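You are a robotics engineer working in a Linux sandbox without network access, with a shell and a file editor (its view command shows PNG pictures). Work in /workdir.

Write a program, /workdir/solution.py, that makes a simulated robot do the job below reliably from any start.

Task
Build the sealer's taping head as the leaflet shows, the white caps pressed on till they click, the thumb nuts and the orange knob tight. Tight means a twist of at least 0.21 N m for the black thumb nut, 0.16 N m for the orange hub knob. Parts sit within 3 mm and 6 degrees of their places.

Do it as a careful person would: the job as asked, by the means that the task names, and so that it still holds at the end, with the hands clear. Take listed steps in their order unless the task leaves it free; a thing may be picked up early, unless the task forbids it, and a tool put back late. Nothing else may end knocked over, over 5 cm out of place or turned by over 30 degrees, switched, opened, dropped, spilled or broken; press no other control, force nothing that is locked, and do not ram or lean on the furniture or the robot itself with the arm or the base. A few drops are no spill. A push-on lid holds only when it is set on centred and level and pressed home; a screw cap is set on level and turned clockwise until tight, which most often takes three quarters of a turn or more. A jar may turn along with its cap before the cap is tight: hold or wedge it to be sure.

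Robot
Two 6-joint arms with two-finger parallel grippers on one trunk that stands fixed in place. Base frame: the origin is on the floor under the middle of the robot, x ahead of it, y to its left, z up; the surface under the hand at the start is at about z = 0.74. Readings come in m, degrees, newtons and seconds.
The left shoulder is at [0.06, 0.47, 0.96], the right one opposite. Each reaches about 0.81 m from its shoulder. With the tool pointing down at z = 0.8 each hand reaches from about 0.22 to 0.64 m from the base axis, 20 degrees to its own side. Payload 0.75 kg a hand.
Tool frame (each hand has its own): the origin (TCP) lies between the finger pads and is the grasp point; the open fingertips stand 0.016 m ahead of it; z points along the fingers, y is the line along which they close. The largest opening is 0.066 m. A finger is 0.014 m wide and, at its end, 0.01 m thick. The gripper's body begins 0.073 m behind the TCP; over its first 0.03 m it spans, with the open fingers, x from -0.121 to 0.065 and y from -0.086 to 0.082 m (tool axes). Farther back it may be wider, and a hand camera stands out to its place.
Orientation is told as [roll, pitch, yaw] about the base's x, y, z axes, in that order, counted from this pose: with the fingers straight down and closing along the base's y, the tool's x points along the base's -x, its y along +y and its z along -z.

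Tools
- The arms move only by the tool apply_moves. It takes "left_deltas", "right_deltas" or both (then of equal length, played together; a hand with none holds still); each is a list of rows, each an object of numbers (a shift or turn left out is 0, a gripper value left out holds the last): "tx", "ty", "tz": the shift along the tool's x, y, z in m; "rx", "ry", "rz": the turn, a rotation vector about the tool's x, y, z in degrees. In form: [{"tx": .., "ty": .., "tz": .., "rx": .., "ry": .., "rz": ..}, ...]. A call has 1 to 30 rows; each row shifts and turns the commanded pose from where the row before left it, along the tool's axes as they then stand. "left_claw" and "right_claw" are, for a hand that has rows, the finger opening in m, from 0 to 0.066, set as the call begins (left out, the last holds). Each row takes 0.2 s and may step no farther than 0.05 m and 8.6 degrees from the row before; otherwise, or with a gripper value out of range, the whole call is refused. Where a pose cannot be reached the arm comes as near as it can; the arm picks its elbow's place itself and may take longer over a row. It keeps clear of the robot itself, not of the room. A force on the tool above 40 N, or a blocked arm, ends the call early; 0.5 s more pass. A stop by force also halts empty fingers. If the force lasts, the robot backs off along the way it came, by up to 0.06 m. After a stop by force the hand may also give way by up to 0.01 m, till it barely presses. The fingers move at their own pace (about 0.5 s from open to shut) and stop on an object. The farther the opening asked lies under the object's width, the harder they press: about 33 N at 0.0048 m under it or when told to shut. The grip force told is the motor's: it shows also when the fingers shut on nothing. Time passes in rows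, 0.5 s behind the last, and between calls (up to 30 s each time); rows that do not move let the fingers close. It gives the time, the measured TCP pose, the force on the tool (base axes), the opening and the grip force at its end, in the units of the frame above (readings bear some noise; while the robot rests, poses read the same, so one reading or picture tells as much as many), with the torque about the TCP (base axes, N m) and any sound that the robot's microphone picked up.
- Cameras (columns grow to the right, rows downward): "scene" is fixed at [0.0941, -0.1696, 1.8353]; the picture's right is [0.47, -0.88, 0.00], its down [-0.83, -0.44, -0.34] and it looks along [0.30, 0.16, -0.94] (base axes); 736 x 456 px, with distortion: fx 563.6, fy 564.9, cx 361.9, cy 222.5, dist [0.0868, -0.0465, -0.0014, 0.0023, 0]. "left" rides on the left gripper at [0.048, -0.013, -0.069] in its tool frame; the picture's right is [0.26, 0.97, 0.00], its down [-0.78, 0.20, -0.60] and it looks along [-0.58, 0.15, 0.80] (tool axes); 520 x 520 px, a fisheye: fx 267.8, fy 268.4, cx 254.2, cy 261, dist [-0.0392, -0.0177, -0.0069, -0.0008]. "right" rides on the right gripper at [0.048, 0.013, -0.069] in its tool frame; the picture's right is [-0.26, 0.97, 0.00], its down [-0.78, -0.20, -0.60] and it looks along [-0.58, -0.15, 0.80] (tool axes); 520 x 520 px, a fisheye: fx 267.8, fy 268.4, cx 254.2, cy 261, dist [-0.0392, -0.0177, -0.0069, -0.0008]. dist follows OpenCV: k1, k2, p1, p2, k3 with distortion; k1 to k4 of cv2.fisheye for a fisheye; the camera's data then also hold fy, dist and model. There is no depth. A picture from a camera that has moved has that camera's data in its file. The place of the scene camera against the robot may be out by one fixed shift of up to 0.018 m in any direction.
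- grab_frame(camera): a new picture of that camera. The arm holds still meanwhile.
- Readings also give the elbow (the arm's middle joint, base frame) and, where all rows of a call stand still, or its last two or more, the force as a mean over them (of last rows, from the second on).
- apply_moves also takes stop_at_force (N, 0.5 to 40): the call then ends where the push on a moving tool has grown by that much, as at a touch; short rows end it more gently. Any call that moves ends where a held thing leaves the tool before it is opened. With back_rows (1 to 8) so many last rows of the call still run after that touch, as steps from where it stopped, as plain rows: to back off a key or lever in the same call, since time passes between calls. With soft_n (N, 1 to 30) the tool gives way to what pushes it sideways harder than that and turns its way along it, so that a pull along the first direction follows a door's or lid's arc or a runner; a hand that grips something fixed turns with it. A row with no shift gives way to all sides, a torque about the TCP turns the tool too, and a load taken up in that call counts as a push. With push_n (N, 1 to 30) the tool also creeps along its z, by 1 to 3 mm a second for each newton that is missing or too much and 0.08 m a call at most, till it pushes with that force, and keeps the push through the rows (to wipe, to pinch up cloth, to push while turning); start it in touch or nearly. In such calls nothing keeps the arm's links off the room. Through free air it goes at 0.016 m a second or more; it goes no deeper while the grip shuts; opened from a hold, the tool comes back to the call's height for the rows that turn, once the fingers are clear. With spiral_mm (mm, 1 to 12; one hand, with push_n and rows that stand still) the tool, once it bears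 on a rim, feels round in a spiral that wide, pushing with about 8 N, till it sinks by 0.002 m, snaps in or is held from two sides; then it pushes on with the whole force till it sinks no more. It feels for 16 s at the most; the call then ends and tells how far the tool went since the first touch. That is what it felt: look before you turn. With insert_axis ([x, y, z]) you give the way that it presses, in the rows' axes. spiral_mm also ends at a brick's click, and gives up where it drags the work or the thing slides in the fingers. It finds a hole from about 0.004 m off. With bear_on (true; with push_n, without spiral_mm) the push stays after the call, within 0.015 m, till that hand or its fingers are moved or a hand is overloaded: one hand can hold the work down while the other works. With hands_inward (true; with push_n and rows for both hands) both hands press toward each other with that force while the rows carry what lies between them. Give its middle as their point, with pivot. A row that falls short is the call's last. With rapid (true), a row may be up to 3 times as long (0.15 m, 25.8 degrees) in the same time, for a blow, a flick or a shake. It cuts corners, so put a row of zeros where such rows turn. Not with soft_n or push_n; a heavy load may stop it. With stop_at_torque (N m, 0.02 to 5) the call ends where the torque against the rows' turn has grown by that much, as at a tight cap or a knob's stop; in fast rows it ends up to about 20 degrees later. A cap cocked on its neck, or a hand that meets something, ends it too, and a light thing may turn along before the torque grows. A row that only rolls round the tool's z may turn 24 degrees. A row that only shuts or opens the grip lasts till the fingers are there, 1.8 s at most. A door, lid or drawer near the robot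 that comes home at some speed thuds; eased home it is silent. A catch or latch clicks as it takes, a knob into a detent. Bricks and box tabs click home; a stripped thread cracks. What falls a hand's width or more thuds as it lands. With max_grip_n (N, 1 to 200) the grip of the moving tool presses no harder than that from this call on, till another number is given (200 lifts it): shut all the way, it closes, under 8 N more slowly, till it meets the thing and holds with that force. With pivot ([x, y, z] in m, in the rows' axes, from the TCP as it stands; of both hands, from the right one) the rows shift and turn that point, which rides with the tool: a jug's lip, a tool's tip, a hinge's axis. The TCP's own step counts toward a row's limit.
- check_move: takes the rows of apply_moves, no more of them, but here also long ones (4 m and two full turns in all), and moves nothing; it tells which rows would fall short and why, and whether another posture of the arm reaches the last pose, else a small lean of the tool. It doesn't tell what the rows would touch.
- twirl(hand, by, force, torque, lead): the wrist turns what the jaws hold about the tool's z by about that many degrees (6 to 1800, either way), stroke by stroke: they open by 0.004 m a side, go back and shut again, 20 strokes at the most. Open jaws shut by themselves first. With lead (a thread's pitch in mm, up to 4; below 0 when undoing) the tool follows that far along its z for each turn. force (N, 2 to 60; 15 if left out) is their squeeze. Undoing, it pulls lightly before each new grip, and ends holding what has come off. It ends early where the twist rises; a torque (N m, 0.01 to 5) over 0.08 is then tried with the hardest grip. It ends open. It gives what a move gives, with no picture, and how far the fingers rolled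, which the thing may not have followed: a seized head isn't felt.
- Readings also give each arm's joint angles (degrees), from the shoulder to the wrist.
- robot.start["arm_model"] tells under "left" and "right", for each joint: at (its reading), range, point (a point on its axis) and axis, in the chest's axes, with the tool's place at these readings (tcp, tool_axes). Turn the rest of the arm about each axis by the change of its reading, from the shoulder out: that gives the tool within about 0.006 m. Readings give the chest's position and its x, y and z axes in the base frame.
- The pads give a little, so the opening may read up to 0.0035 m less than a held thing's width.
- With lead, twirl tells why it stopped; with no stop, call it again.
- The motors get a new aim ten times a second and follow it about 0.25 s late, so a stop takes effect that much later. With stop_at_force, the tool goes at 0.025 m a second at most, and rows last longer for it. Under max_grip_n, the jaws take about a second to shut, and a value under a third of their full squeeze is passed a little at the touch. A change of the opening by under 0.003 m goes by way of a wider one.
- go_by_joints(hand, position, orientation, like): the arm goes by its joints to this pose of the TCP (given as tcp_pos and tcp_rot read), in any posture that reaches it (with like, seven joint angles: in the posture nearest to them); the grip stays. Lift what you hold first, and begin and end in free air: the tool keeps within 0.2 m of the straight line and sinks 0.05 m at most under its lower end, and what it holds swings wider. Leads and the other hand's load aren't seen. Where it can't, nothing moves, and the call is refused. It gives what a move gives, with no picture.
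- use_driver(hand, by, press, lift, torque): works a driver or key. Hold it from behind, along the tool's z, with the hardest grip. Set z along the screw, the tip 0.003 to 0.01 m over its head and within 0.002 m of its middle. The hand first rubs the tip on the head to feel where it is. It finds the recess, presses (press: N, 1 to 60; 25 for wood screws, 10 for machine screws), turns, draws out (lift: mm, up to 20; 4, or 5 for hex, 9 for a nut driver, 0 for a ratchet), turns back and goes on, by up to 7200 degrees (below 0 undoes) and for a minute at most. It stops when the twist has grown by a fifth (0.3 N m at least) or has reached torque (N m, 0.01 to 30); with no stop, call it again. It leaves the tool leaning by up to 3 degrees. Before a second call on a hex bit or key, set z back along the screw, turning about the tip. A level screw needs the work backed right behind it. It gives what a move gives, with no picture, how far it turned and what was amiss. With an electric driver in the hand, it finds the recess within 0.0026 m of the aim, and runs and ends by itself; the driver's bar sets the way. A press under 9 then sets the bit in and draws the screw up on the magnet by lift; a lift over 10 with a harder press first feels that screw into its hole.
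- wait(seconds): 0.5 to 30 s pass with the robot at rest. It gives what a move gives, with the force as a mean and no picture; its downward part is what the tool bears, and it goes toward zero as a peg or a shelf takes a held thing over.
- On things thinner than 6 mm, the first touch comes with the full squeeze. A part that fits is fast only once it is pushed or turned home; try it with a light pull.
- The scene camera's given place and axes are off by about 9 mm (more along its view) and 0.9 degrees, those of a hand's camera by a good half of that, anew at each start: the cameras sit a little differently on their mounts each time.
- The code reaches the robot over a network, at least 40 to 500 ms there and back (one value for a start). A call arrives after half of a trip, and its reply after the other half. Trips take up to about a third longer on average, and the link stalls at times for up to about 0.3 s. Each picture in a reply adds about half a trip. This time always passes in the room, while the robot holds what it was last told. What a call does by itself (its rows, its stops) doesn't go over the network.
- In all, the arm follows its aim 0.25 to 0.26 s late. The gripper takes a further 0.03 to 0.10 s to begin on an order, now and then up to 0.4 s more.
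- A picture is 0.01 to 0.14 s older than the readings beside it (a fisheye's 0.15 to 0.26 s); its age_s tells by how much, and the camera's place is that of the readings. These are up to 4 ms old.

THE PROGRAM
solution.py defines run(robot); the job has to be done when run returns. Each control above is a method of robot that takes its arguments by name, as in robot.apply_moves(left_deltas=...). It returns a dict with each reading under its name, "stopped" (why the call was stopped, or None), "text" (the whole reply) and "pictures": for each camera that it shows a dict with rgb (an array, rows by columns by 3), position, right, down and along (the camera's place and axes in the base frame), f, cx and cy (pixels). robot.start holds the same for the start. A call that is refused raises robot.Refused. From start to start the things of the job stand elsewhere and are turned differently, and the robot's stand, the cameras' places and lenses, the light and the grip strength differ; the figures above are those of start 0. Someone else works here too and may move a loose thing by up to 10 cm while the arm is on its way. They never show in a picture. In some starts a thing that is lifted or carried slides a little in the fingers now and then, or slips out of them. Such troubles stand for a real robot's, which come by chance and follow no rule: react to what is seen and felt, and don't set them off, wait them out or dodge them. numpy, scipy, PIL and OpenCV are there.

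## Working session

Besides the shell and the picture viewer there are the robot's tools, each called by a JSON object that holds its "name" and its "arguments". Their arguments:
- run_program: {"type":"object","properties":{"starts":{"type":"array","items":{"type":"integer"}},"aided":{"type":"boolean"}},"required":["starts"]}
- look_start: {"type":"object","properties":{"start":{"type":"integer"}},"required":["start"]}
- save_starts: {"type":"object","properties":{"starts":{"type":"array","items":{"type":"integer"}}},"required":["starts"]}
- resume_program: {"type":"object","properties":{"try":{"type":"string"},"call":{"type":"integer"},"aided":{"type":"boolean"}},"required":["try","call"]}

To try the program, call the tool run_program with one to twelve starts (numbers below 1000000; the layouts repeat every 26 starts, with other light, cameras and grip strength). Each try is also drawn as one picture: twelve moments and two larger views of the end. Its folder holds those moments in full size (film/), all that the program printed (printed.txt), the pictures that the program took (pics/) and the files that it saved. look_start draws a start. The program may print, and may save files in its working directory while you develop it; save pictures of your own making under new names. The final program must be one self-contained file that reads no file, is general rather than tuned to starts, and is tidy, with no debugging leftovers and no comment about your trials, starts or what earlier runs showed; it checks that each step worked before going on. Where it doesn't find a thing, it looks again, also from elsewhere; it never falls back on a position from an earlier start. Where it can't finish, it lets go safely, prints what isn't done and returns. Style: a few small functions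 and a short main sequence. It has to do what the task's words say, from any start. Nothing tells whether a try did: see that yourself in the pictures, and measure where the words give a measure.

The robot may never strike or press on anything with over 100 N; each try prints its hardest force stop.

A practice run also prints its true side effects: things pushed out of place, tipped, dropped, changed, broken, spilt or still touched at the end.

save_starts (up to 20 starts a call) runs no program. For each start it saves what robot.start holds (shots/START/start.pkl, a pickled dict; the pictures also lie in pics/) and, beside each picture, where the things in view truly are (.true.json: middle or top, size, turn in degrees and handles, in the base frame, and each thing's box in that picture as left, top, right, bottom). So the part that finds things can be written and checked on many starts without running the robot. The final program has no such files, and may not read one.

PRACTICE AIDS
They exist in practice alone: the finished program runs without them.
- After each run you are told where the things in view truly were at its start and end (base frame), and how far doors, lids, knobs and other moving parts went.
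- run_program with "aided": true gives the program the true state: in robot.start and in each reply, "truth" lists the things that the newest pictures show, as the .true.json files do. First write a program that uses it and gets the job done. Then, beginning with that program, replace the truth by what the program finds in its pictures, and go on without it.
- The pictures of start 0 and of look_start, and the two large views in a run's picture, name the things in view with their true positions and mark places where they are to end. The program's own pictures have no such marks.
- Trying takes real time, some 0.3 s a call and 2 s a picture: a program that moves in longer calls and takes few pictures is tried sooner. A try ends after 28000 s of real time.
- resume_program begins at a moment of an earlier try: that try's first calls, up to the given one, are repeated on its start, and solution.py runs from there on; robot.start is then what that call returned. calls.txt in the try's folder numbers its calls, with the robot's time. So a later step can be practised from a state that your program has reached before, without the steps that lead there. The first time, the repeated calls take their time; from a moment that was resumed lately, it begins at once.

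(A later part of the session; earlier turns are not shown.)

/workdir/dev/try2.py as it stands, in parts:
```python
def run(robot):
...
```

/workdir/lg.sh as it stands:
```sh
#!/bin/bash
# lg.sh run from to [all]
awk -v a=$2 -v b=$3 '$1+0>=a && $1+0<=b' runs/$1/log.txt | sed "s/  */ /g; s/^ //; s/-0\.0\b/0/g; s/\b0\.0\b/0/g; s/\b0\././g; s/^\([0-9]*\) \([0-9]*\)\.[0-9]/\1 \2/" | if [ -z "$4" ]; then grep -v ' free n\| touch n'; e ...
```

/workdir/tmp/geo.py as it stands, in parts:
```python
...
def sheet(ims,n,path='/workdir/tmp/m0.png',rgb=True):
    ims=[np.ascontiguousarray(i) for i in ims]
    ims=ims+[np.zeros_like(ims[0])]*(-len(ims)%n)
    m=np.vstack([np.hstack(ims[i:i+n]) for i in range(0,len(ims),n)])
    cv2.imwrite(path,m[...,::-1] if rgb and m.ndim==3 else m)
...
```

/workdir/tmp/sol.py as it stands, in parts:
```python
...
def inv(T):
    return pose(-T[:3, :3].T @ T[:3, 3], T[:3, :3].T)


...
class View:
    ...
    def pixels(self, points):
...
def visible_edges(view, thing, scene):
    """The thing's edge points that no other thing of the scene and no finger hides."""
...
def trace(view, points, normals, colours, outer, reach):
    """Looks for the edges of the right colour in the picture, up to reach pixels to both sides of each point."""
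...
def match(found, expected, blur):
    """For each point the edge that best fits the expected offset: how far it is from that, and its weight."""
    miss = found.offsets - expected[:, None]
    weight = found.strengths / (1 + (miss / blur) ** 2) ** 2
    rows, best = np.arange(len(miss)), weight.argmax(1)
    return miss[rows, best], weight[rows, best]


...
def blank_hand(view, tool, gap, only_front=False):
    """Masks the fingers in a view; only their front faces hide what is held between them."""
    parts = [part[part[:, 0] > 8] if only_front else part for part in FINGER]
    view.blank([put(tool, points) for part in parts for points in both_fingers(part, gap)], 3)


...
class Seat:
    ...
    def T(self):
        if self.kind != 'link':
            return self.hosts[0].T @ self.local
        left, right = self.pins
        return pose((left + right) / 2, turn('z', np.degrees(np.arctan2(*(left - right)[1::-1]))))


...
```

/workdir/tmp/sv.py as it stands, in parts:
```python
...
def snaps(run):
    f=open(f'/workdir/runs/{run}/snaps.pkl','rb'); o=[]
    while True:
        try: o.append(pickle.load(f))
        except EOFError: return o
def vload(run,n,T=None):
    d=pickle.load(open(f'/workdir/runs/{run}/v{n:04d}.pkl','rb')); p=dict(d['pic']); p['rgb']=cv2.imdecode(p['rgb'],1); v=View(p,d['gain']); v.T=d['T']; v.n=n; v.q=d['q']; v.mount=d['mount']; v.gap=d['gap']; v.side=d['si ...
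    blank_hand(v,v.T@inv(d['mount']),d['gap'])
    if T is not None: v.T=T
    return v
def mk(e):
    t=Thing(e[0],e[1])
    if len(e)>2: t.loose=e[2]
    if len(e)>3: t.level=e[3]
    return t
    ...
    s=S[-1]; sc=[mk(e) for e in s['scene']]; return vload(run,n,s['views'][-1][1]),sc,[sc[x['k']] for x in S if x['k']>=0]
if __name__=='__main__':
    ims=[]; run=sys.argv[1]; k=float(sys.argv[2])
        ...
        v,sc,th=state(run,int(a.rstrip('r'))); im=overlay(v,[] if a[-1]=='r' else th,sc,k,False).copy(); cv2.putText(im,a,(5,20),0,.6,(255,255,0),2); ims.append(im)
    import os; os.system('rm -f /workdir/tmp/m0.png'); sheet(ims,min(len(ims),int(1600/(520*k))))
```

```bash
cd /workdir; for s in 1 2 16; do echo "== $s"; ./lg.sh 012_start$s 0 999 all | grep -B3 -E 'STROKE' | grep -E 'touch n[0-9]+ |STROKE' | sed -E 's/^[0-9]+ [0-9]+ [lr] touch n[0-9]+ to \[[^]]*\] miss//; s/^[0-9]+ [0-9]+ STROKE ([0-9]+) of -[0-9]+/ #\1/; s/turned//; s/False//' | paste - - | sed -n '8,32p' | cut -c1-130; done
```

```text
== 1
 [.6 -1.8 .1][-.5 -.1 -.2] F[-10.7 5.3 .2] T[-.18 -.36 .09]	 #7 h 3.6 > 2.8  240 
 [21.5 2.8 4.6][-1.3 -3.6 5.6] F[4.8 -2.7 .5] T[.14 .17 -.03]	 #8 h 3.9 > 7.6  234 True
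 [.7 -.8 .8][-.1 -.6 -124.0] F[-6.1 3.9 -.8] T[-.10 -.11 -.24]	 #9 h 3.3 > 3.3  4 True
 [1.5 -.6 .6][.3 -.7 -152.6] F[-3.7 2.6 .4] T[-.14 -.14 -.24]	 #10 h 1.8 > 1.5  32 True
 [.7 -.8 .7][0 -.9 -122.7] F[-5.6 4.8 -.3] T[-.13 -.11 -.21]	 #11 h -1.2 > -1.3  3 True
 [.6 -.8 .7][-.4 -.7 -122.5] F[-6.7 5.4 .6] T[-.08 -.09 -.30]	 #12 h -3.3 > -3.4  3 True
 [.7 -.9 1.0][.1 -.7 -123.0] F[-4.5 4.5 .5] T[-.11 -.06 -.27]	 #13 h -4.0 > -3.8  3 True
 [.9 -1.0 -.6][0 -.2 .5] F[-4.8 -6.3 7.6] T[.11 -.15 .04]	 #0 h 3.5 > 2.1  239 
 [1.1 -.9 -.1][0 -.3 .6] F[1.9 -.9 7.0] T[-.26 -.06 .07]	 #1 h -.6 > -1.5  239 
 [.2 -2.5 .3][-.4 -.1 .4] F[-2.5 -3.3 9.3] T[-.02 -.29 .09]	 #2 h -2.9 > -3.4  240 
 [.5 -.4 .6][-.8 -.3 117.2] F[3.1 3.7 .4] T[-.24 .23 -.13]	 #3 h -2.9 > -3.1  123 True
 [.9 -1.1 .6][-.4 0 .7] F[-14.3 -14.8 2.2] T[.30 -.54 .16]	 #4 h -3.3 > -3.5  240 
 [1.6 -1.3 .7][-.3 -.3 82.2] F[2.2 2.3 -.5] T[-.12 .16 -.14]	 #5 h -3.3 > -3.4  158 True
 [.3 -2.1 .7][-.4 0 .8] F[-.9 -1.7 8.6] T[-.08 -.12 .19]	 #6 h -3.5 > -3.6  240 
 [.2 -2.6 .5][-.5 0 .9] F[-6.5 -7.4 7.5] T[.35 -.14 .17]	 #7 h -3.2 > -3.5  239 
 [1.5 -.8 .5][-.4 -.2 86.6] F[2.3 1.8 -.2] T[.04 .09 -.10]	 #8 h -3.1 > -3.4  154 True
 [.3 -.4 1.1][-.5 -.1 115.2] F[2.9 2.6 .4] T[-.09 .24 -.13]	 #9 h -3.5 > -3.2  125 True
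 [1.2 .4 .8][-.4 -.3 26.6] F[2.9 2.5 0] T[.01 -.10 -.19]	 #10 h -3.3 > -3.3  214 True
 [.2 -.2 .8][.2 -.5 -126.9] F[1.4 2.3 7.2] T[.05 -.09 -.29]	 #11 h -3.4 > -3.4  7 True
 [-.7 2.5 .5][.3 .1 -129.0] F[.2 .1 0] T[.24 -.18 -.28]	 #12 h -1.6 > -1.9  9 True
 [-.1 1.1 .6][.2 -.1 -130.1] F[-.5 .5 0] T[.24 -.18 -.25]	 #13 h -1.3 > -1.5  10 True
== 2
 [1.9 -2.4 .2][-.6 -.4 .4] F[-5.1 1.5 .9] T[-.08 -.12 .12]	 #7 h 2.8 > 2.2  240 
 [1.6 -2.4 .6][-.8 -.6 .5] F[-3.0 1.2 -.7] T[-.33 -.19 .15]	 #8 h 3.0 > 2.7  239 
 [16.7 14.2 1.4][-.2 -2.2 49.8] F[6.2 -4.2 1.4] T[.19 .23 -.09]	 #9 h 2.7 > 3.2  190 True
 [15.6 15.4 0][.3 -2.0 47.1] F[6.5 -3.5 .4] T[.20 .22 -.05]	 #10 h 1.6 > .7  193 True
 [16.7 14.4 1.9][-.1 -2.0 42.9] F[5.7 -2.7 -.2] T[.20 .18 -.10]	 #11 h 1.2 > 2.2  197 True
 [14.0 15.7 -1.4][.2 -1.8 50.1] F[7.1 -3.4 .1] T[.19 .23 -.10]	 #12 h .2 > -2.0  190 True
 [15.6 15.2 .1][.1 -2.1 46.7] F[7.0 -2.5 1.4] T[.24 .13 -.08]	 #13 h 1.6 > .8  194 True
 [.5 -2.2 0][-.3 .2 -.4] F[-8.3 -11.7 7.2] T[-.16 .04 .04]	 #0 h 3.6 > 2.8  240 
 [.3 -2.8 .2][-.6 .5 -.1] F[-15.5 -19.8 3.5] T[.20 -.24 .11]	 #1 h 1.0 > .3  240 
 [.7 -1.7 .1][-.1 -.1 -.1] F[-10.0 -13.2 -.1] T[.09 -.24 .11]	 #2 h 2.1 > 1.4  240 
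 [.9 -1.0 -.1][-.1 -.1 -.1] F[.7 0 4.6] T[-.36 .25 .08]	 #3 h 1.9 > 1.0  240 
 [.7 -1.5 .3][-.2 .2 .1] F[-9.9 -14.2 1.0] T[.07 .01 .06]	 #4 h .4 > -.1  240 
 [.6 -1.2 .1][-.3 .1 0] F[-5.2 -9.3 2.7] T[-.03 .13 .04]	 #5 h .3 > -.4  240 
 [.5 -1.7 -.2][-.3 .2 .3] F[-14.2 -18.3 .5] T[.06 -.36 .07]	 #6 h .5 > -.5  240 
 [.6 -1.6 .1][-.1 -.1 -.4] F[4.0 3.9 4.9] T[-.21 .46 .05]	 #7 h .6 > -.1  240 
 [.5 -1.9 .1][-.3 .2 .6] F[-14.3 -20.0 -.5] T[.20 -.34 .21]	 #8 h 1.0 > .3  240 
 [.9 -.5 .7][-.1 -.2 1.1] F[-12.3 -15.6 .7] T[.16 -.26 .33]	 #9 h 0 > -.1  239 
 [-.1 1.0 .7][0 .2 -141.9] F[-3.6 -4.2 -1.5] T[.08 -.19 -.23]	 #10 h -.4 > -.5  22 True
 [0 1.5 .9][.2 .4 -141.7] F[-5.7 -6.5 1.1] T[.18 -.20 -.20]	 #11 h -.8 > -.7  21 True
 [.5 .6 .8][.1 .3 -142.3] F[-1.3 -1.0 .3] T[-.01 -.06 -.22]	 #12 h -2.6 > -2.6  23 True
 [3.5 9.8 1.1][1.9 -1.2 1.4] F[4.8 6.4 -.7] T[.11 .06 .41]	 #13 h -3.7 > -3.5  238 
 [.6 .4 .6][.4 .1 -155.1] F[4.2 5.7 2.0] T[-.17 .36 -.28]	 #14 h -5.1 > -5.3  35 True
 [3.0 1.0 .1][.5 .1 -.3] F[-2.3 -11.6 .7] T[.54 .09 .20]	 #0 h 5.3 > 5.2  60 
 [.8 -.1 .2][.2 .3 .1] F[-5.1 -17.2 .9] T[.44 -.09 .20]	 #1 h 6.7 > 6.7  60 
 [.8 0 -.2][.3 .1 -.3] F[-5.4 -18.6 .8] T[.41 .16 .18]	 #2 h 5.6 > 5.1  60 
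== 16
 [1.4 -1.5 .7][-.3 -.3 .3] F[-9.9 7.1 2.8] T[-.28 -.22 .13]	 #7 h -3.0 > -3.2  240 
 [2.1 -1.7 .8][-.4 -.6 -.1] F[-7.8 7.6 1.2] T[-.44 -.17 .07]	 #8 h -3.0 > -3.0  240 
 [1.7 -.3 .9][.5 -.9 -162.7] F[0 1.0 -3.6] T[.11 .10 -.01]	 #9 h -3.2 > -3.2  42 True
 [.9 -1.5 -.2][-.2 -.2 .5] F[-8.2 4.5 .1] T[-.34 -.23 .08]	 #10 h -2.0 > -3.0  240 
 [3.6 -.1 0][-.2 -.3 81.9] F[6.7 -5.4 5.2] T[.34 .30 -.41]	 #11 h -2.1 > -2.9  158 True
 [-.2 -1.4 .9][.1 -.8 -134.3] F[-4.4 6.5 .5] T[-.17 .03 -.43]	 #12 h -3.0 > -3.0  15 True
 [1.5 .8 .5][.1 0 147.9] F[3.7 -3.2 5.1] T[.11 .45 -.26]	 #13 h -3.3 > -3.6  92 True
 [-.4 -1.8 -.5][-.8 .7 .5] F[-19.1 -17.1 8.2] T[.10 -.42 .10]	 #0 h 4.8 > 3.5  239 
 [-.8 -2.7 -.2][-.5 .7 .3] F[-17.1 -16.6 6.4] T[.18 -.17 .04]	 #1 h 3.4 > 2.4  240 
 [0 -1.0 -.3][-.1 0 0] F[-12.5 -13.0 1.9] T[.19 -.15 .11]	 #2 h 3.6 > 2.5  240 
 [-.2 -1.6 -.4][-.3 .1 .3] F[-7.9 -6.8 4.3] T[-.12 .14 .07]	 #3 h 3.2 > 2.0  240 
 [-.6 -1.9 .1][-.2 .2 .2] F[-9.1 -8.8 3.3] T[.01 .09 .10]	 #4 h 1.1 > .4  240 
 [-.6 -2.0 0][-.5 .4 .2] F[-12.2 -12.4 .7] T[.23 -.20 .10]	 #5 h -.2 > -1.0  240 
 [-.3 -1.8 -.1][-.6 .4 .1] F[-12.1 -12.6 1.4] T[.20 -.26 .12]	 #6 h .3 > -.6  240 
 [-.4 -1.8 .2][-.2 .6 -.1] F[-14.1 -12.7 .8] T[.29 -.19 .03]	 #7 h 0 > -.7  240 
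 [-.1 -1.3 -.1][-.3 .1 .1] F[-11.2 -11.3 .3] T[-.06 -.12 .09]	 #8 h .4 > -.6  240 
 [.6 0 -.2][-.1 -.3 .6] F[-8.8 -10.0 .2] T[.07 -.24 .25]	 #9 h -.3 > -1.3  239 
 [.8 -.2 -.2][-.3 -.3 .6] F[-5.6 -6.0 1.6] T[-.21 -.11 .17]	 #10 h -.1 > -1.1  240 
 [.6 -.5 -.4][-.2 -.1 .7] F[-10.4 -11.4 -.5] T[.11 -.19 .27]	 #11 h -.4 > -1.6  239 
 [.7 .3 .2][0 -.2 .7] F[-10.7 -9.1 .9] T[.10 -.27 .26]	 #12 h -.9 > -1.5  239 
 [.2 -.7 0][0 0 .6] F[-10.3 -9.4 .2] T[.09 -.31 .27]	 #13 h -.6 > -1.5  240 
 [.4 -.4 .4][0 0 1.0] F[-8.0 -7.3 1.1] T[.05 -.27 .29]	 #14 h -.7 > -1.1  239 
 [.3 -.4 1.0][-.2 0 .8] F[-5.6 -7.0 1.2] T[-.08 -.09 .33]	 #15 h -1.3 > -1.1  239 
 [16.8 -7.9 .1][.6 -4.4 60.0] F[6.9 9.6 9.6] T[.16 .21 -.06]	 #0 h 1.8 > 1.7  360 
```

View /workdir/runs/012_start2/film.png

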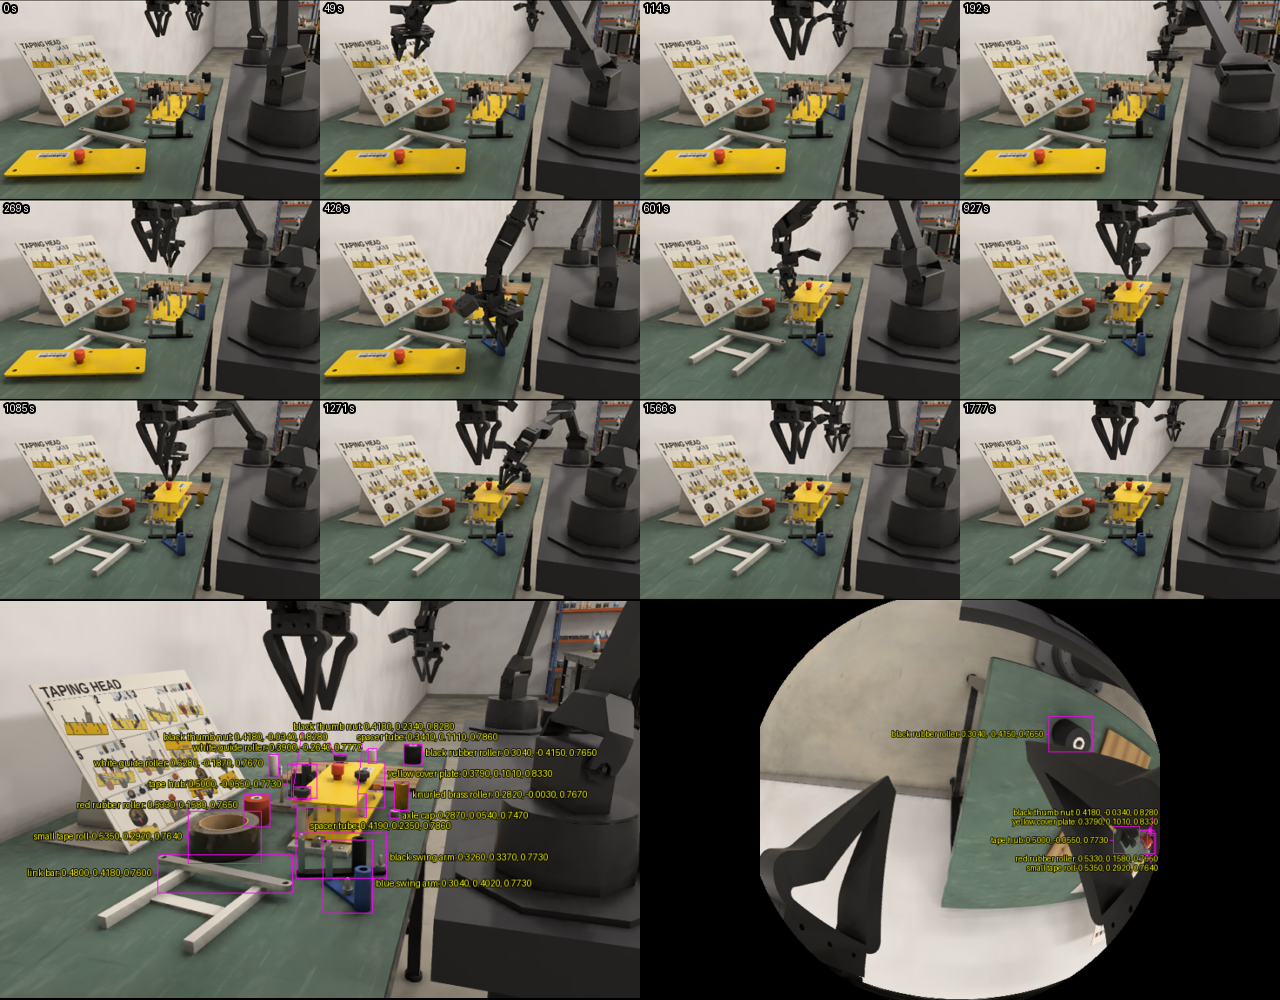

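```bash
cd /workdir; W=300 ./lg.sh 012_start2 326 345 all; echo; W=300 ./lg.sh 012_start2 612 640 | grep -v ' cam v'; echo; W=250 ./lg.sh 012_start0 326 420 | grep -v ' cam v'; grep -h 'claw=0.0 ' runs/012_start16/log.txt | tail -3 | cut -c1-100
```

```text
327 781 l touch n16 to [417.8 235.2 822.2] miss [1.6 -2.4 .6][-.8 -.6 .5] F[-3.0 1.2 -.7] T[-.33 -.19 .15]
327 781 STROKE 8 of -240 h 3.0 > 2.7 turned 239 False
331 791 l free n17 to [417.8 235.2 823.0] miss [.4 -.2 -.4][-.2 0 .1] F[-7.7 5.8 0] T[-.24 -.21 -.02]
332 792 call left_claw=0 gap 26.5 grip 21.7 F[-2.7 3.7 -.1] T[-.15 -.02 -.02] 
333 800 call stop_at_torque=.3 gap 0 grip 14.7 F[6.2 -4.2 1.4] T[.19 .23 -.09] stopped in row 30 (left hand): the held thing left the tool
333 800 . []
333 800 l touch n16 to [417.8 235.2 821.9] miss [16.7 14.2 1.4][-.2 -2.2 49.8] F[6.2 -4.2 1.4] T[.19 .23 -.09]
333 800 STROKE 9 of -240 h 2.7 > 3.2 turned 190 True
337 809 l free n14 to [417.8 235.2 822.7] miss [-3.0 .8 -.8][0 .5 .3] F[-7.0 6.2 .1] T[-.22 -.15 .00]
338 810 l free n1 to [417.8 235.2 822.7] miss [-.3 -.5 -1.0][0 .2 .4] F[-6.2 5.3 2.1] T[.15 .25 .06]
339 812 call left_claw=0 gap 26.9 grip 20.8 F[-6.2 5.3 2.9] T[.03 .24 .03] 
340 819 call stop_at_torque=.3 gap 0 grip 16.8 F[6.5 -3.5 .4] T[.20 .22 -.05] stopped in row 30 (left hand): the held thing left the tool
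340 819 . []
340 819 l touch n16 to [417.8 235.2 820.8] miss [15.6 15.4 0][.3 -2.0 47.1] F[6.5 -3.5 .4] T[.20 .22 -.05]
340 819 STROKE 10 of -240 h 1.6 > .7 turned 193 True
344 828 l free n14 to [417.8 235.2 821.6] miss [-1.5 -.2 -1.6][.2 .3 .5] F[-6.5 6.4 .5] T[-.28 -.19 .00]
345 830 l free n1 to [417.8 235.2 821.6] miss [-1.2 -.5 .3][-.3 0 .5] F[7.8 -6.2 -3.0] T[.26 .20 .02]

615 1449 fit nut v615 moved [-.9 .1 -.1][.1 -.4 0] sup .29/100 at [341.1 113.3 831.2] 
617 1452 fit nut v617 moved [0 0 .4][.8 -1.2 0] sup .23/100 at [341.2 113.4 831.5] 
622 1459 call left_claw=0 gap 26.6 grip 20.9 F[-2.3 3.6 3.7] T[-.01 .01 -.01] 
622 1459 AIM_AT
623 1462 call gap 0 grip 14.5 F[-1.4 1.5 .4] T[-.17 -.01 .01] stopped in row 12 (left hand): the held thing left the tool
623 1462 . ['stops so far: 1, the hardest at 40 N']
623 1462 RECOVER stopped in row 12 (left hand): the held thing left the tool; the commanded pose is now the measured one
624 1463 SEARCH_NEAR
634 1488 stock 1s 23 
634 1488 SEARCH_ALL

326 801 fit nut v326 moved [-.1 0 .3][0 -.4 0] sup .26/116 at [470.2 -89.0 843.0] 
333 828 call push_n=8 spiral_mm=4 gap 26.2 grip 32.5 F[12.5 13.4 10.5] T[-.32 .34 .00] the right tool went since the first touch: [-.0003, -.0001, -.0028]
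333 828 pressed to [467.3 -84.8 826.2]
334 830 AIM_AT
335 832 call gap 0 grip 24.1 F[3.2 2.5 .7] T[-.17 .16 .07] stopped in row 6 (right hand): the held thing left the tool
335 832 . []
335 832 RECOVER stopped in row 6 (right hand): the held thing left the tool; the commanded pose is now the measured one
336 834 SEARCH_NEAR
346 858 stock 2s 24 nut(578 30 746 t178 s0.26)
346 858 MOVE nut(447 -158 754 t90L s0.36) right cost 6.8 open 34 tilt 35>-35 tcp [9.8 0 15.9] via [345.7 -142.7 745.0]
348 886 fit nut v348 moved [.2 .8 -.2][0 0 0] sup .40/126 at [447.5 -157.0 753.5] 
350 889 fit nut v350 moved [-.2 -.3 .7][0 0 .5] sup .38/108 at [447.3 -157.3 754.2] 
356 899 call right_claw=0 gap 26.4 grip 32.8 F[-7.8 -4.6 3.5] T[.06 .05 .01] 
356 899 PUT_DOWN
359 906 fit nut v359 moved [-1.8 -.3 .7][0 0 -.5] sup .36/96 at [347.5 -141.0 777.0] 
364 915 MOVE nut(348 -145 748 t0L s0.36) right cost .2 open 45 tilt 5>5 tcp [-.2 .8 20.0] final [467.0 -84.9 820.0]
366 931 fit nut v366 moved [-4.5 .8 .2][0 0 0] sup .45/102 at [343.8 -144.6 748.0] 
368 933 fit nut v368 moved [0 .1 0][0 0 0] sup .34/102 at [343.8 -144.5 748.0] 
371 939 call right_claw=0 gap 26.8 grip 33.0 F[1.2 .2 5.5] T[-.16 .24 -.04] 
371 939 AIM_AT
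373 944 fit nut v373 moved [-1.0 -.1 -.6][-.1 -.5 .1] sup .21/102 at [448.1 -76.1 853.3] 
375 947 fit nut v375 moved [-.1 -.1 0][-.1 .3 .1] sup .11/101 at [472.4 -88.4 852.0] 
381 957 call gap 26.4 grip 30.9 F[-5.4 -4.3 2.3] T[.01 -.13 -.03] stopped in row 4 (right hand): the force on the tool passed its limit at 45 N
381 957 . ['stops so far: 1, the hardest at 45 N']
382 971 call push_n=8 spiral_mm=3 gap 26.4 grip 30.9 F[10.3 3.7 14.8] T[-.60 .39 .05] the right tool went since the first touch: [-.0062, .0094, .0005]
382 971 pressed to [469.1 -75.4 843.2]
383 973 AIM_AT
385 976 fit nut v385 moved [-1.0 -.1 -.1][0 1.1 0] sup .09/102 at [458.9 -86.5 855.6] 
387 979 fit nut v387 moved [-.1 -.1 .3][0 .2 .1] sup .09/102 at [467.8 -82.0 850.2] 
393 990 call gap 26.3 grip 30.5 F[-5.5 -3.5 4.4] T[-.04 -.07 -.01] stopped in row 7 (right hand): the force on the tool passed its limit at 45 N
393 990 . ['stops so far: 2, the hardest at 45 N']
394 1007 call push_n=8 spiral_mm=4 gap 26.3 grip 30.5 F[9.9 9.8 11.3] T[-.08 .14 -.01] the right tool went since the first touch: [-.0031, -.0071, -.0006]
394 1007 pressed to [467.4 -85.6 842.4]
395 1009 AIM_AT
397 1012 fit nut v397 moved [-.1 -.1 .4][0 .4 0] sup .10/102 at [462.9 -85.8 849.6] 
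399 1014 fit nut v399 moved [-.2 0 .3][0 .4 0] sup .10/102 at [463.8 -86.1 849.2] 
403 1021 call gap 26.2 grip 30.3 F[-13.6 -11.4 -1.2] T[.14 -.17 -.05] stopped in row 3 (right hand): the force on the tool passed its limit at 41 N
403 1021 . ['stops so far: 3, the hardest at 45 N']
403 1021 RECOVER stopped in row 3 (right hand): the force on the tool passed its limit at 41 N (the readings are from after the stop); the commanded pose is now the measured one
403 1021 SET_ASIDE
403 1021 PUT_DOWN
406 1030 fit nut v406 moved [-4.1 -.2 -1.6][0 -15.7 .4] sup .15/101 at [307.9 -94.1 756.0] 
410 1038 MOVE nut(322 -75 748 t0L s0.15) right cost .2 open 45 tilt 5>5 tcp [-.6 .6 20.0] final [467.0 -84.9 820.0]
412 1051 fit nut v412 moved [1.8 1.2 .2][0 0 0] sup .04/102 at [323.9 -73.6 748.1] 
412 1051 RECOVER the nut is not where it was
413 1053 SEARCH_NEAR
 454 1152.3   call right_claw=0.0 gap 26.8 grip 29.0 F[-9.4 -8.2 -0.4] T[0.33 -0.19 -0.05] 
 466 1184.0   call right_claw=0.0 gap 26.0 grip 29.5 F[-12.0 4.5 3.9] T[-0.05 -0.13 -0.12] 
 509 1288.0   call right_claw=0.0 gap 0.0 grip 20.9 F[-0.9 -5.3 3.3] T[0.00 0.23 0.11] 
```

```bash
cd /workdir; sed -i 's/\[sc\[x\[.k.\]\] for x in S if x\[.k.\]>=0\]/[sc[k] for x in S for k in x["ks"]]/' tmp/sv.py; cd tmp; python3 sv.py 012_start0 1.0 188 190 313 315 324 326
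```

```text
(no output)
```

View /workdir/tmp/m0.png

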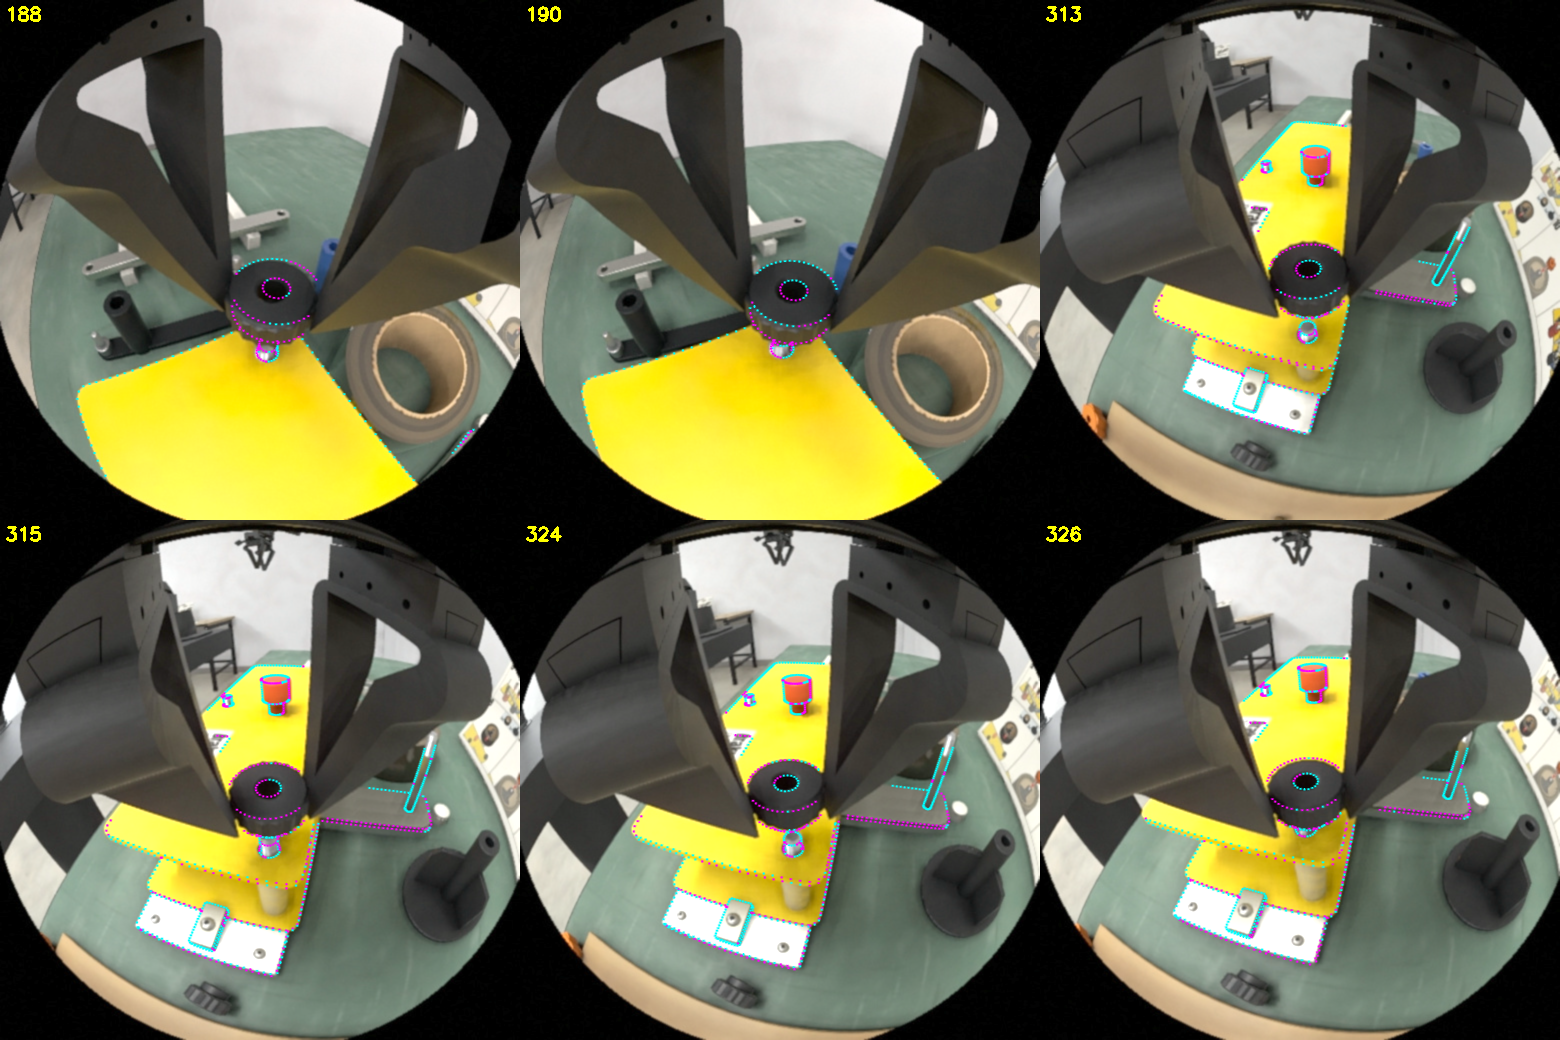

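```bash
cd /workdir/tmp; cat > sz.py <<'E'
from sv import *
# sz.py run tag half n n ... : zoom on the thing of the snaps with this tag
def get(run,n,tag):
    s=[s for s in snaps(run) if s['views'][-1][0]==n and s['tag']==tag][-1]; sc=[mk(e) for e in s['scene']]; v=vload(run,n,s['views'][-1][1])
    if tag=='grip': blank_hand(v,v.T@inv(v.mount),v.gap,True)
    return v,sc,[sc[k] for k in s['ks']],s
def zoom(v,th,sc,h,size=390,gamma=.55,c=None):
    c=v.pixels(th[0].centre) if c is None else c; k=size/(2*h); M=np.array([[k,0,size/2-k*c[0]],[0,k,size/2-k*c[1]]])
    im=cv2.warpAffine((255*(np.clip(v.rgb,0,255)/255)**gamma).astype(np.uint8),M,(size,size),flags=cv2.INTER_CUBIC)
    for t in th:
        f=trace(v,*visible_edges(v,t,sc),2)
        if not len(f.points): continue
        w=match(f,np.zeros(len(f.points)),2)[1]
        for u,wi in zip(v.pixels(f.points)@M[:,:2].T+M[:,2],w): cv2.circle(im,tuple(np.rint(u*16).astype(int)),14,(0,255,255) if wi>.25 else (255,0,255),-1,cv2.LINE_AA,4)
    return im[::-1,::-1].copy()
if __name__=='__main__':
    ims=[]; run,tag,h=sys.argv[1],sys.argv[2],float(sys.argv[3])
    for a in sys.argv[4:]:
        if 'start' in a: run=a; continue
        if a.isalpha(): tag=a; continue
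        v,sc,th,s=get(run,int(a),tag); im=zoom(v,th,[] if tag=='grip' else sc,h); cv2.putText(im,run[9:]+':'+a,(5,20),0,.6,(255,255,0),2); ims.append(im)
    import os; os.system('rm -f /workdir/tmp/m0.png'); sheet(ims,min(len(ims),4))
E
python3 sz.py 012_start0 grip 65 188 313 324 359 373 375 fit 180 304 299 412; grep -n "def sheet" -A8 geo.py
```

```text
43:def sheet(ims,n,path='/workdir/tmp/m0.png',rgb=True):
44-    ims=[np.ascontiguousarray(i) for i in ims]
45-    ims=ims+[np.zeros_like(ims[0])]*(-len(ims)%n)
46-    m=np.vstack([np.hstack(ims[i:i+n]) for i in range(0,len(ims),n)])
47-    cv2.imwrite(path,m[...,::-1] if rgb and m.ndim==3 else m)
48-def ortho(pic,x0,x1,y0,y1,z,res=0.001):
49-    X,Y=np.meshgrid(np.arange(x1,x0,-res),np.arange(y1,y0,-res),indexing='ij')
50-    uv=proj(pic,np.stack([X,Y,np.full_like(X,z)],-1)).astype(np.float32)
51-    return cv2.remap(np.ascontiguousarray(pic['rgb']),uv[...,0],uv[...,1],cv2.INTER_CUBIC)
```

View /workdir/tmp/m0.png

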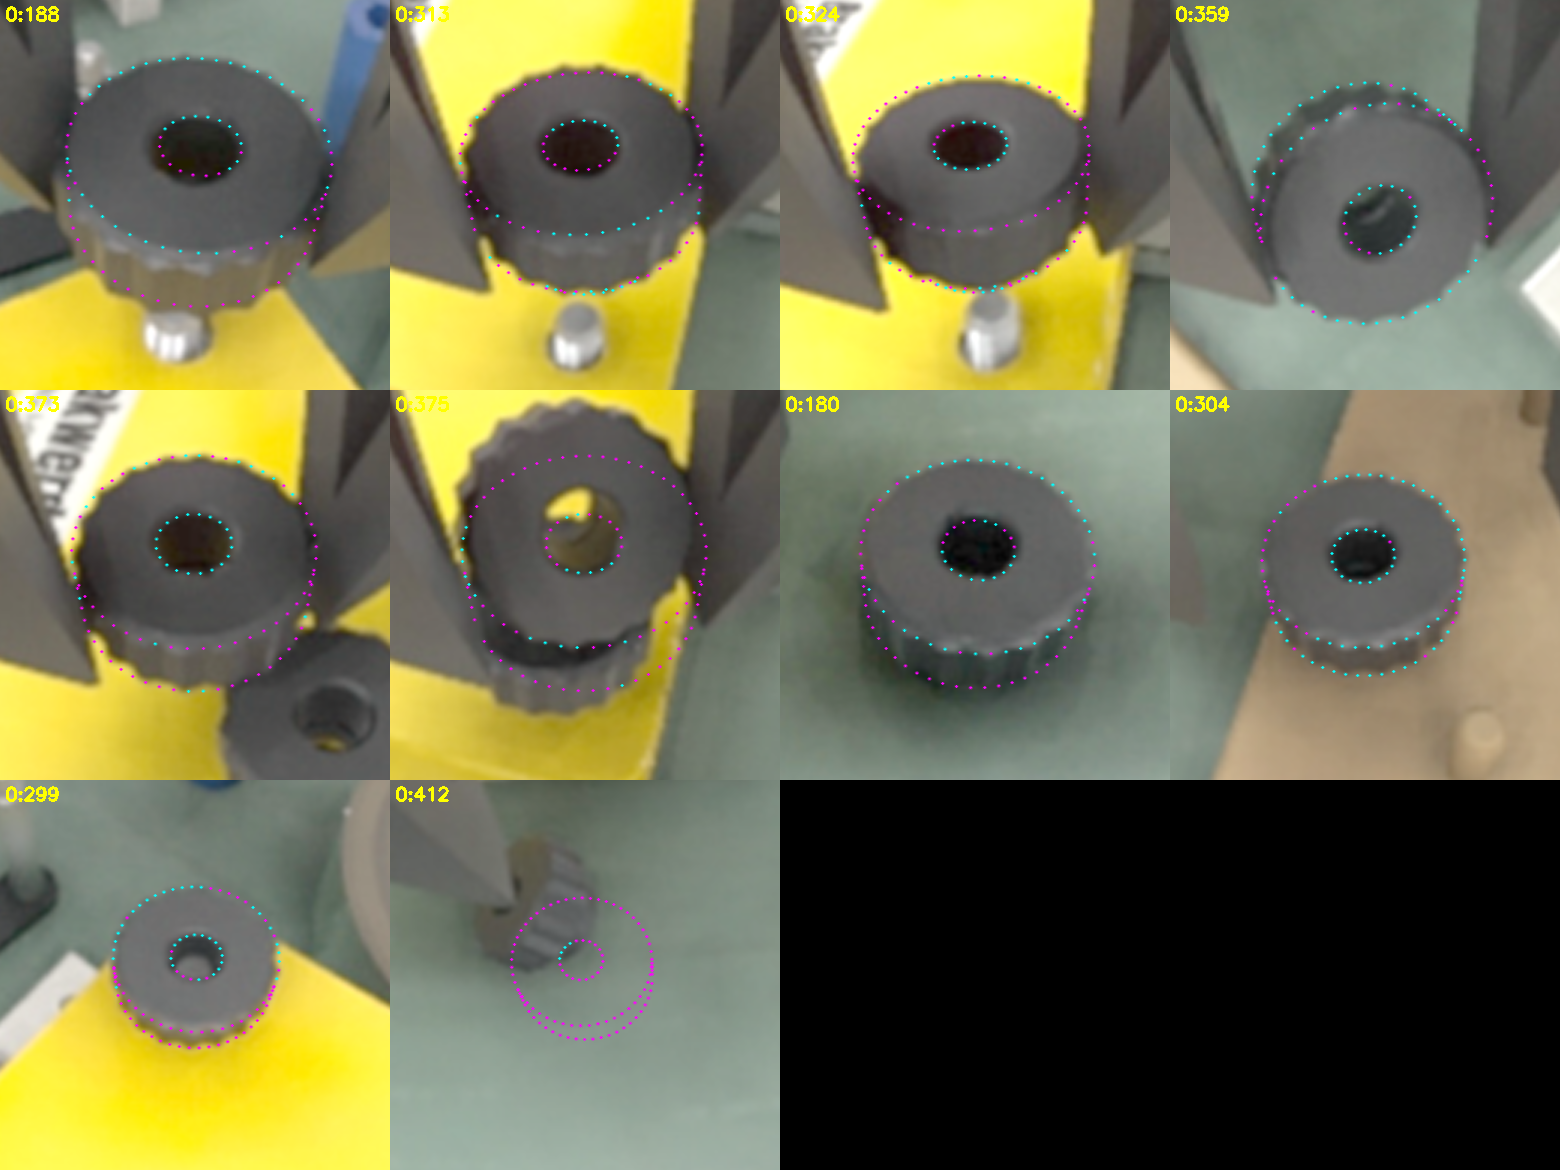

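```bash
cd /workdir; W=230 ./lg.sh 012_start9 163 346 | grep -v ' cam v' | grep -v ' \. \[' | sed 's/stopped in row 2 ([a-z]* hand)://; s/the [a-z]* tool went since the first touch://'
```

```text
166 386 fit red roller v166 moved [.6 .2 -1.5][.1 -.1 0] sup .78/196 at [582.7 -296.7 773.5] 
168 388 fit red roller v168 moved [0 -.1 .5][.1 -.1 0] sup .76/195 at [582.8 -296.8 774.0] 
174 398 call right_claw=0 gap 46.5 grip 26.9 F[13.3 3.1 9.6] T[-.14 .60 .01] 
174 398 AIM_AT
177 406 fit red roller v177 moved [-.7 .3 -1.0][.3 -.2 0] sup .71/174 at [342.5 4.2 870.7] 
177 406 fit black arm v177 moved [0 0 0][0 0 .2] sup .12/66 at [391.5 36.1 788.8] yaw -147.8
179 408 fit red roller v179 moved [0 0 0][0 0 0] sup .71/173 at [342.3 4.4 856.1] 
179 408 fit black arm v179 moved [0 0 0][0 0 .9] sup .13/44 at [391.7 35.8 788.8] yaw -146.9
183 430 call push_n=8 spiral_mm=3 gap 46.5 grip 26.6 F[-7.1 -13.3 4.9] T[.27 -.09 -.03]  [0, -.0007, 0]
183 430 pressed to [342.6 4.3 813.1]
184 433 AIM_AT
186 435 fit red roller v186 moved [0 0 0][0 0 0] sup .72/174 at [342.4 3.2 870.7] 
186 435 fit black arm v186 moved [0 0 0][0 0 -.3] sup .16/66 at [391.6 35.9 788.8] yaw -147.2
188 438 fit red roller v188 moved [0 0 0][0 0 0] sup .72/174 at [342.4 3.8 856.4] 
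188 438 fit black arm v188 moved [0 0 0][0 0 .2] sup .11/41 at [391.7 35.8 788.8] yaw -147.1
195 463 call push_n=8 spiral_mm=4 gap 46.5 grip 27.0 F[-5.0 -7.8 1.4] T[.16 -.19 -.01]  [-.0024, .0054, -.0511] |  it sank and bears again, or is held from tw
195 463 pressed to [339.8 10.7 762.2]
195 463 LOWER
196 464 CHECK_SEATED
199 468 fit red roller v199 moved [1.8 1.1 .6][-4.2 2.4 0] sup .52/186 at [341.2 7.9 787.5] 
199 468 SEATED red roller [-1.0 -1.9 .6][1.7 6.3 -149.8] lifted 2.6 sup .52
199 468 MOVE_AWAY nut(306 -129 749 t0L s0.51)
199 468 MOVE nut(306 -129 749 t0L s0.51) right cost .5 open 45 tilt 5>5 tcp [-.8 -.2 20.0] via [314.0 -50.0 740.0]
201 476 fit nut v201 moved [0 .1 .1][0 0 0] sup .38/102 at [306.2 -128.8 748.7] 
203 479 fit nut v203 moved [-.1 .1 .5][0 0 0] sup .24/102 at [306.2 -128.7 749.1] 
206 483 call right_claw=0 gap 26.9 grip 26.9 F[2.1 3.6 10.3] T[-.30 .22 -.05] 
206 483 PUT_DOWN
208 489 fit nut v208 moved [-.7 .2 .6][.1 .8 -.2] sup .22/102 at [313.7 -49.2 772.8] 
213 497 MOVE black roller(461 -578 765 t0L s0.75) right cost 0 open 66 tilt 0>-0 tcp [0 2.0 32.0] final [342.3 -103.8 762.0]
216 506 fit black roller v216 moved [.1 0 -.6][.1 -.2 0] sup .68/196 at [461.1 -577.9 764.3] 
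218 508 fit black roller v218 moved [0 .2 -.3][.2 0 .1] sup .68/196 at [461.0 -577.7 764.0] 
224 518 call right_claw=0 gap 47.3 grip 27.5 F[1.0 1.1 -.3] T[-.03 -.04 .01] 
224 518 AIM_AT
227 527 fit black roller v227 moved [-.5 .3 -1.6][.2 -.5 0] sup .62/176 at [342.4 -104.9 873.3] 
227 527 fit blue arm v227 moved [0 0 0][0 0 -.2] sup .27/66 at [379.1 -127.3 788.8] yaw 147.1
229 529 fit black roller v229 moved [0 0 0][0 0 0] sup .63/176 at [342.0 -103.1 857.1] 
229 529 fit blue arm v229 moved [0 0 0][0 0 -.1] sup .21/44 at [379.1 -127.3 788.8] yaw 147.0
233 549 call push_n=8 spiral_mm=3 gap 47.3 grip 26.6 F[.9 2.6 5.2] T[-.29 -.09 .01]  [.0041, .0037, -.0513] |  it sank and bears again, or is held from two si
233 549 pressed to [346.1 -97.5 762.0]
233 549 LOWER
234 551 CHECK_SEATED
237 555 fit black roller v237 moved [-1.1 1.3 .8][-3.1 -2.9 0] sup .51/187 at [343.9 -100.2 787.7] 
237 555 SEATED black roller [.3 -1.7 .8][2.6 -5.1 148.4] lifted 2.6 sup .51
237 555 MOVE cap(322 -189 746 t0L s0.43) right cost .5 open 36 tilt -0>-0 tcp [-1.9 -.5 18.5] final [342.6 4.0 814.0]
240 565 fit cap v240 moved [.1 .4 .1][0 0 0] sup .47/79 at [322.1 -188.8 746.2] 
242 568 fit cap v242 moved [.2 -.1 .6][0 0 0] sup .50/79 at [322.3 -188.9 746.8] 
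246 574 call right_claw=0 gap 17.2 grip 27.3 F[1.5 2.1 .2] T[-.11 .13 .00] 
246 574 AIM_AT
249 582 fit cap v249 moved [-1.1 .1 .1][-.1 0 0] sup .20/74 at [343.6 4.7 852.7] 
249 582 fit black arm v249 moved [0 0 0][0 0 -.8] sup .40/288 at [391.5 36.1 788.8] yaw -147.9
251 585 fit cap v251 moved [-.2 0 .4][0 .3 0] sup .24/74 at [342.2 4.3 840.2] 
251 585 fit black arm v251 moved [0 0 0][0 0 0] sup .40/223 at [391.5 36.1 788.8] yaw -147.9
255 593 call push_n=25 gap 17.3 grip 27.0 F[-4.9 -4.0 28.2] T[-.58 .03 -.03] heard: snap
255 593 pressed to [339.0 13.5 809.0]
256 595 CHECK_SEATED
259 599 fit cap v259 moved [-.1 -2.2 7.4][1.3 -1.3 0] sup .53/80 at [339.7 5.8 827.5] 
259 599 NOT SEATED cap [1.5 -1.7 7.4][1.8 -.7 45.2] lifted 7.7 sup .53
259 599 MOVE cap(340 6 827 t2 s0.53) left cost .2 open 36 tilt 2>0 tcp [1.7 1.0 15.5] final [342.0 5.0 814.0]
264 616 fit cap v264 moved [-1.0 5.5 -.1][1.5 3.6 0] sup .60/79 at [338.7 11.3 827.2] 
266 619 fit cap v266 moved [0 .3 -1.6][3.1 2.5 -.1] sup .48/80 at [338.8 11.5 825.5] 
266 619 MOVE cap(339 12 826 t6 s0.53) left cost .3 open 36 tilt -6>0 tcp [1.0 1.7 15.5] final [342.0 5.0 814.0]
268 624 fit cap v268 moved [-.7 -.8 1.2][1.1 .5 -.1] sup .64/79 at [338.0 10.7 826.7] 
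270 626 fit cap v270 moved [-.6 .4 .6][2.2 1.2 -.1] sup .59/80 at [337.5 11.1 827.3] 
275 634 call left_claw=0 gap 17.0 grip 26.6 F[-11.3 15.7 .3] T[-.20 -.25 .02] 
275 634 AIM_AT
277 639 fit cap v277 moved [-.6 -.5 1.2][-.1 -14.8 0] sup .28/59 at [344.3 9.1 846.5] 
277 639 fit black arm v277 moved [0 0 0][0 0 -.6] sup .11/385 at [391.3 36.4 788.8] yaw -148.5
279 645 fit cap v279 moved [-1.3 .1 1.3][0 -3.2 0] sup .41/57 at [340.8 6.5 836.4] 
279 645 fit black arm v279 moved [0 0 0][0 0 -.2] sup .14/335 at [391.3 36.5 788.8] yaw -148.7
286 658 call push_n=8 spiral_mm=3 gap 16.8 grip 26.6 F[5.6 -11.2 4.9] T[.28 .12 .07]  [-.001, .0032, -.009] |  it sank and bears again, or is held from two side
286 658 pressed to [341.9 4.0 817.3]
287 660 call push_n=25 gap 16.9 grip 26.9 F[.4 -.6 22.4] T[.48 .28 .08] 
287 660 pressed to [346.6 -2.8 816.2]
288 662 CHECK_SEATED
291 666 fit cap v291 moved [-.1 -.1 -.1][0 0 0] sup .01/74 at [341.5 6.1 820.0] 
291 666 RECOVER the cap is not on its post
292 667 SEARCH_NEAR
302 690 stock 2s 24 cap(571 254 760 t76 s0.33)
302 690 MOVE cap(349 -533 746 t0L s0.44) right cost .6 open 36 tilt -0>-0 tcp [-1.4 -1.4 18.5] final [341.3 6.0 814.0]
305 717 fit cap v305 moved [.4 .1 0][0 0 0] sup .43/79 at [349.3 -533.0 746.3] 
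307 719 fit cap v307 moved [.2 -.1 .3][0 0 0] sup .45/79 at [349.5 -533.1 746.6] 
311 726 call right_claw=0 gap 17.1 grip 26.9 F[1.1 .9 4.2] T[.02 .01 -.03] 
311 726 AIM_AT
314 736 fit cap v314 moved [-1.2 .2 -.1][0 -.3 0] sup .32/74 at [339.6 6.0 852.2] 
314 736 fit black arm v314 moved [0 0 0][0 0 5.6] sup .32/310 at [392.8 34.3 788.8] yaw -143.1
316 739 fit cap v316 moved [2.4 .5 10.2][-.5 14.8 0] sup .45/67 at [342.6 -4.0 828.4] 
316 739 fit black arm v316 moved [0 0 0][0 0 .1] sup .42/245 at [392.8 34.3 788.8] yaw -143.0
321 760 call push_n=8 spiral_mm=3 gap 17.1 grip 26.9 F[-7.7 -5.0 14.1] T[-.25 .09 .00]  [-.0033, .0074, -.0032]
321 760 pressed to [343.6 7.5 816.0]
322 762 call push_n=25 gap 17.3 grip 27.5 F[2.7 6.9 12.4] T[-.29 .23 -.11] 
322 762 pressed to [354.0 16.1 802.6]
323 764 call right_claw=.025 gap 25.0 grip .2 F[-.9 -3.5 -.8] T[.09 -.06 -.01] right hand out of reach, approached as far as the arm can: row 1 (row 1: the arm can't take that pose from this posture; short by 0 m and 5.0 degrees)
323 764 CHECK_SEATED
326 768 fit cap v326 moved [.7 -.5 .1][0 .7 0] sup .43/80 at [345.3 -.5 820.2] 
326 768 SEATED cap [.3 -.8 .1][.2 .7 -29.9] lifted .2 sup .43
326 768 MOVE cap(571 254 760 t76 s0.33) left cost 4.5 open 36 tilt -1>75 tcp [13.0 0 14.1] final [342.5 -103.5 814.0]
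330 794 fit cap v330 moved [2.4 2.3 .2][.1 -.1 -.6] sup .06/101 at [573.5 256.1 760.1] 
330 794 RECOVER the cap is not where it was
331 795 SEARCH_NEAR
341 818 stock 2s 24 cap(276 196 770 t95 s0.26)
341 818 MOVE cap(276 196 770 t95 s0.26) left cost 3.2 open 36 tilt -40>55 tcp [8.7 0 17.0] final [342.5 -103.5 814.0]
343 825 fit cap v343 moved [-.9 0 0][0 .1 -.1] sup .00/81 at [274.8 196.1 769.9] 
343 825 RECOVER the cap is not where it was
344 826 SEARCH_NEAR
```

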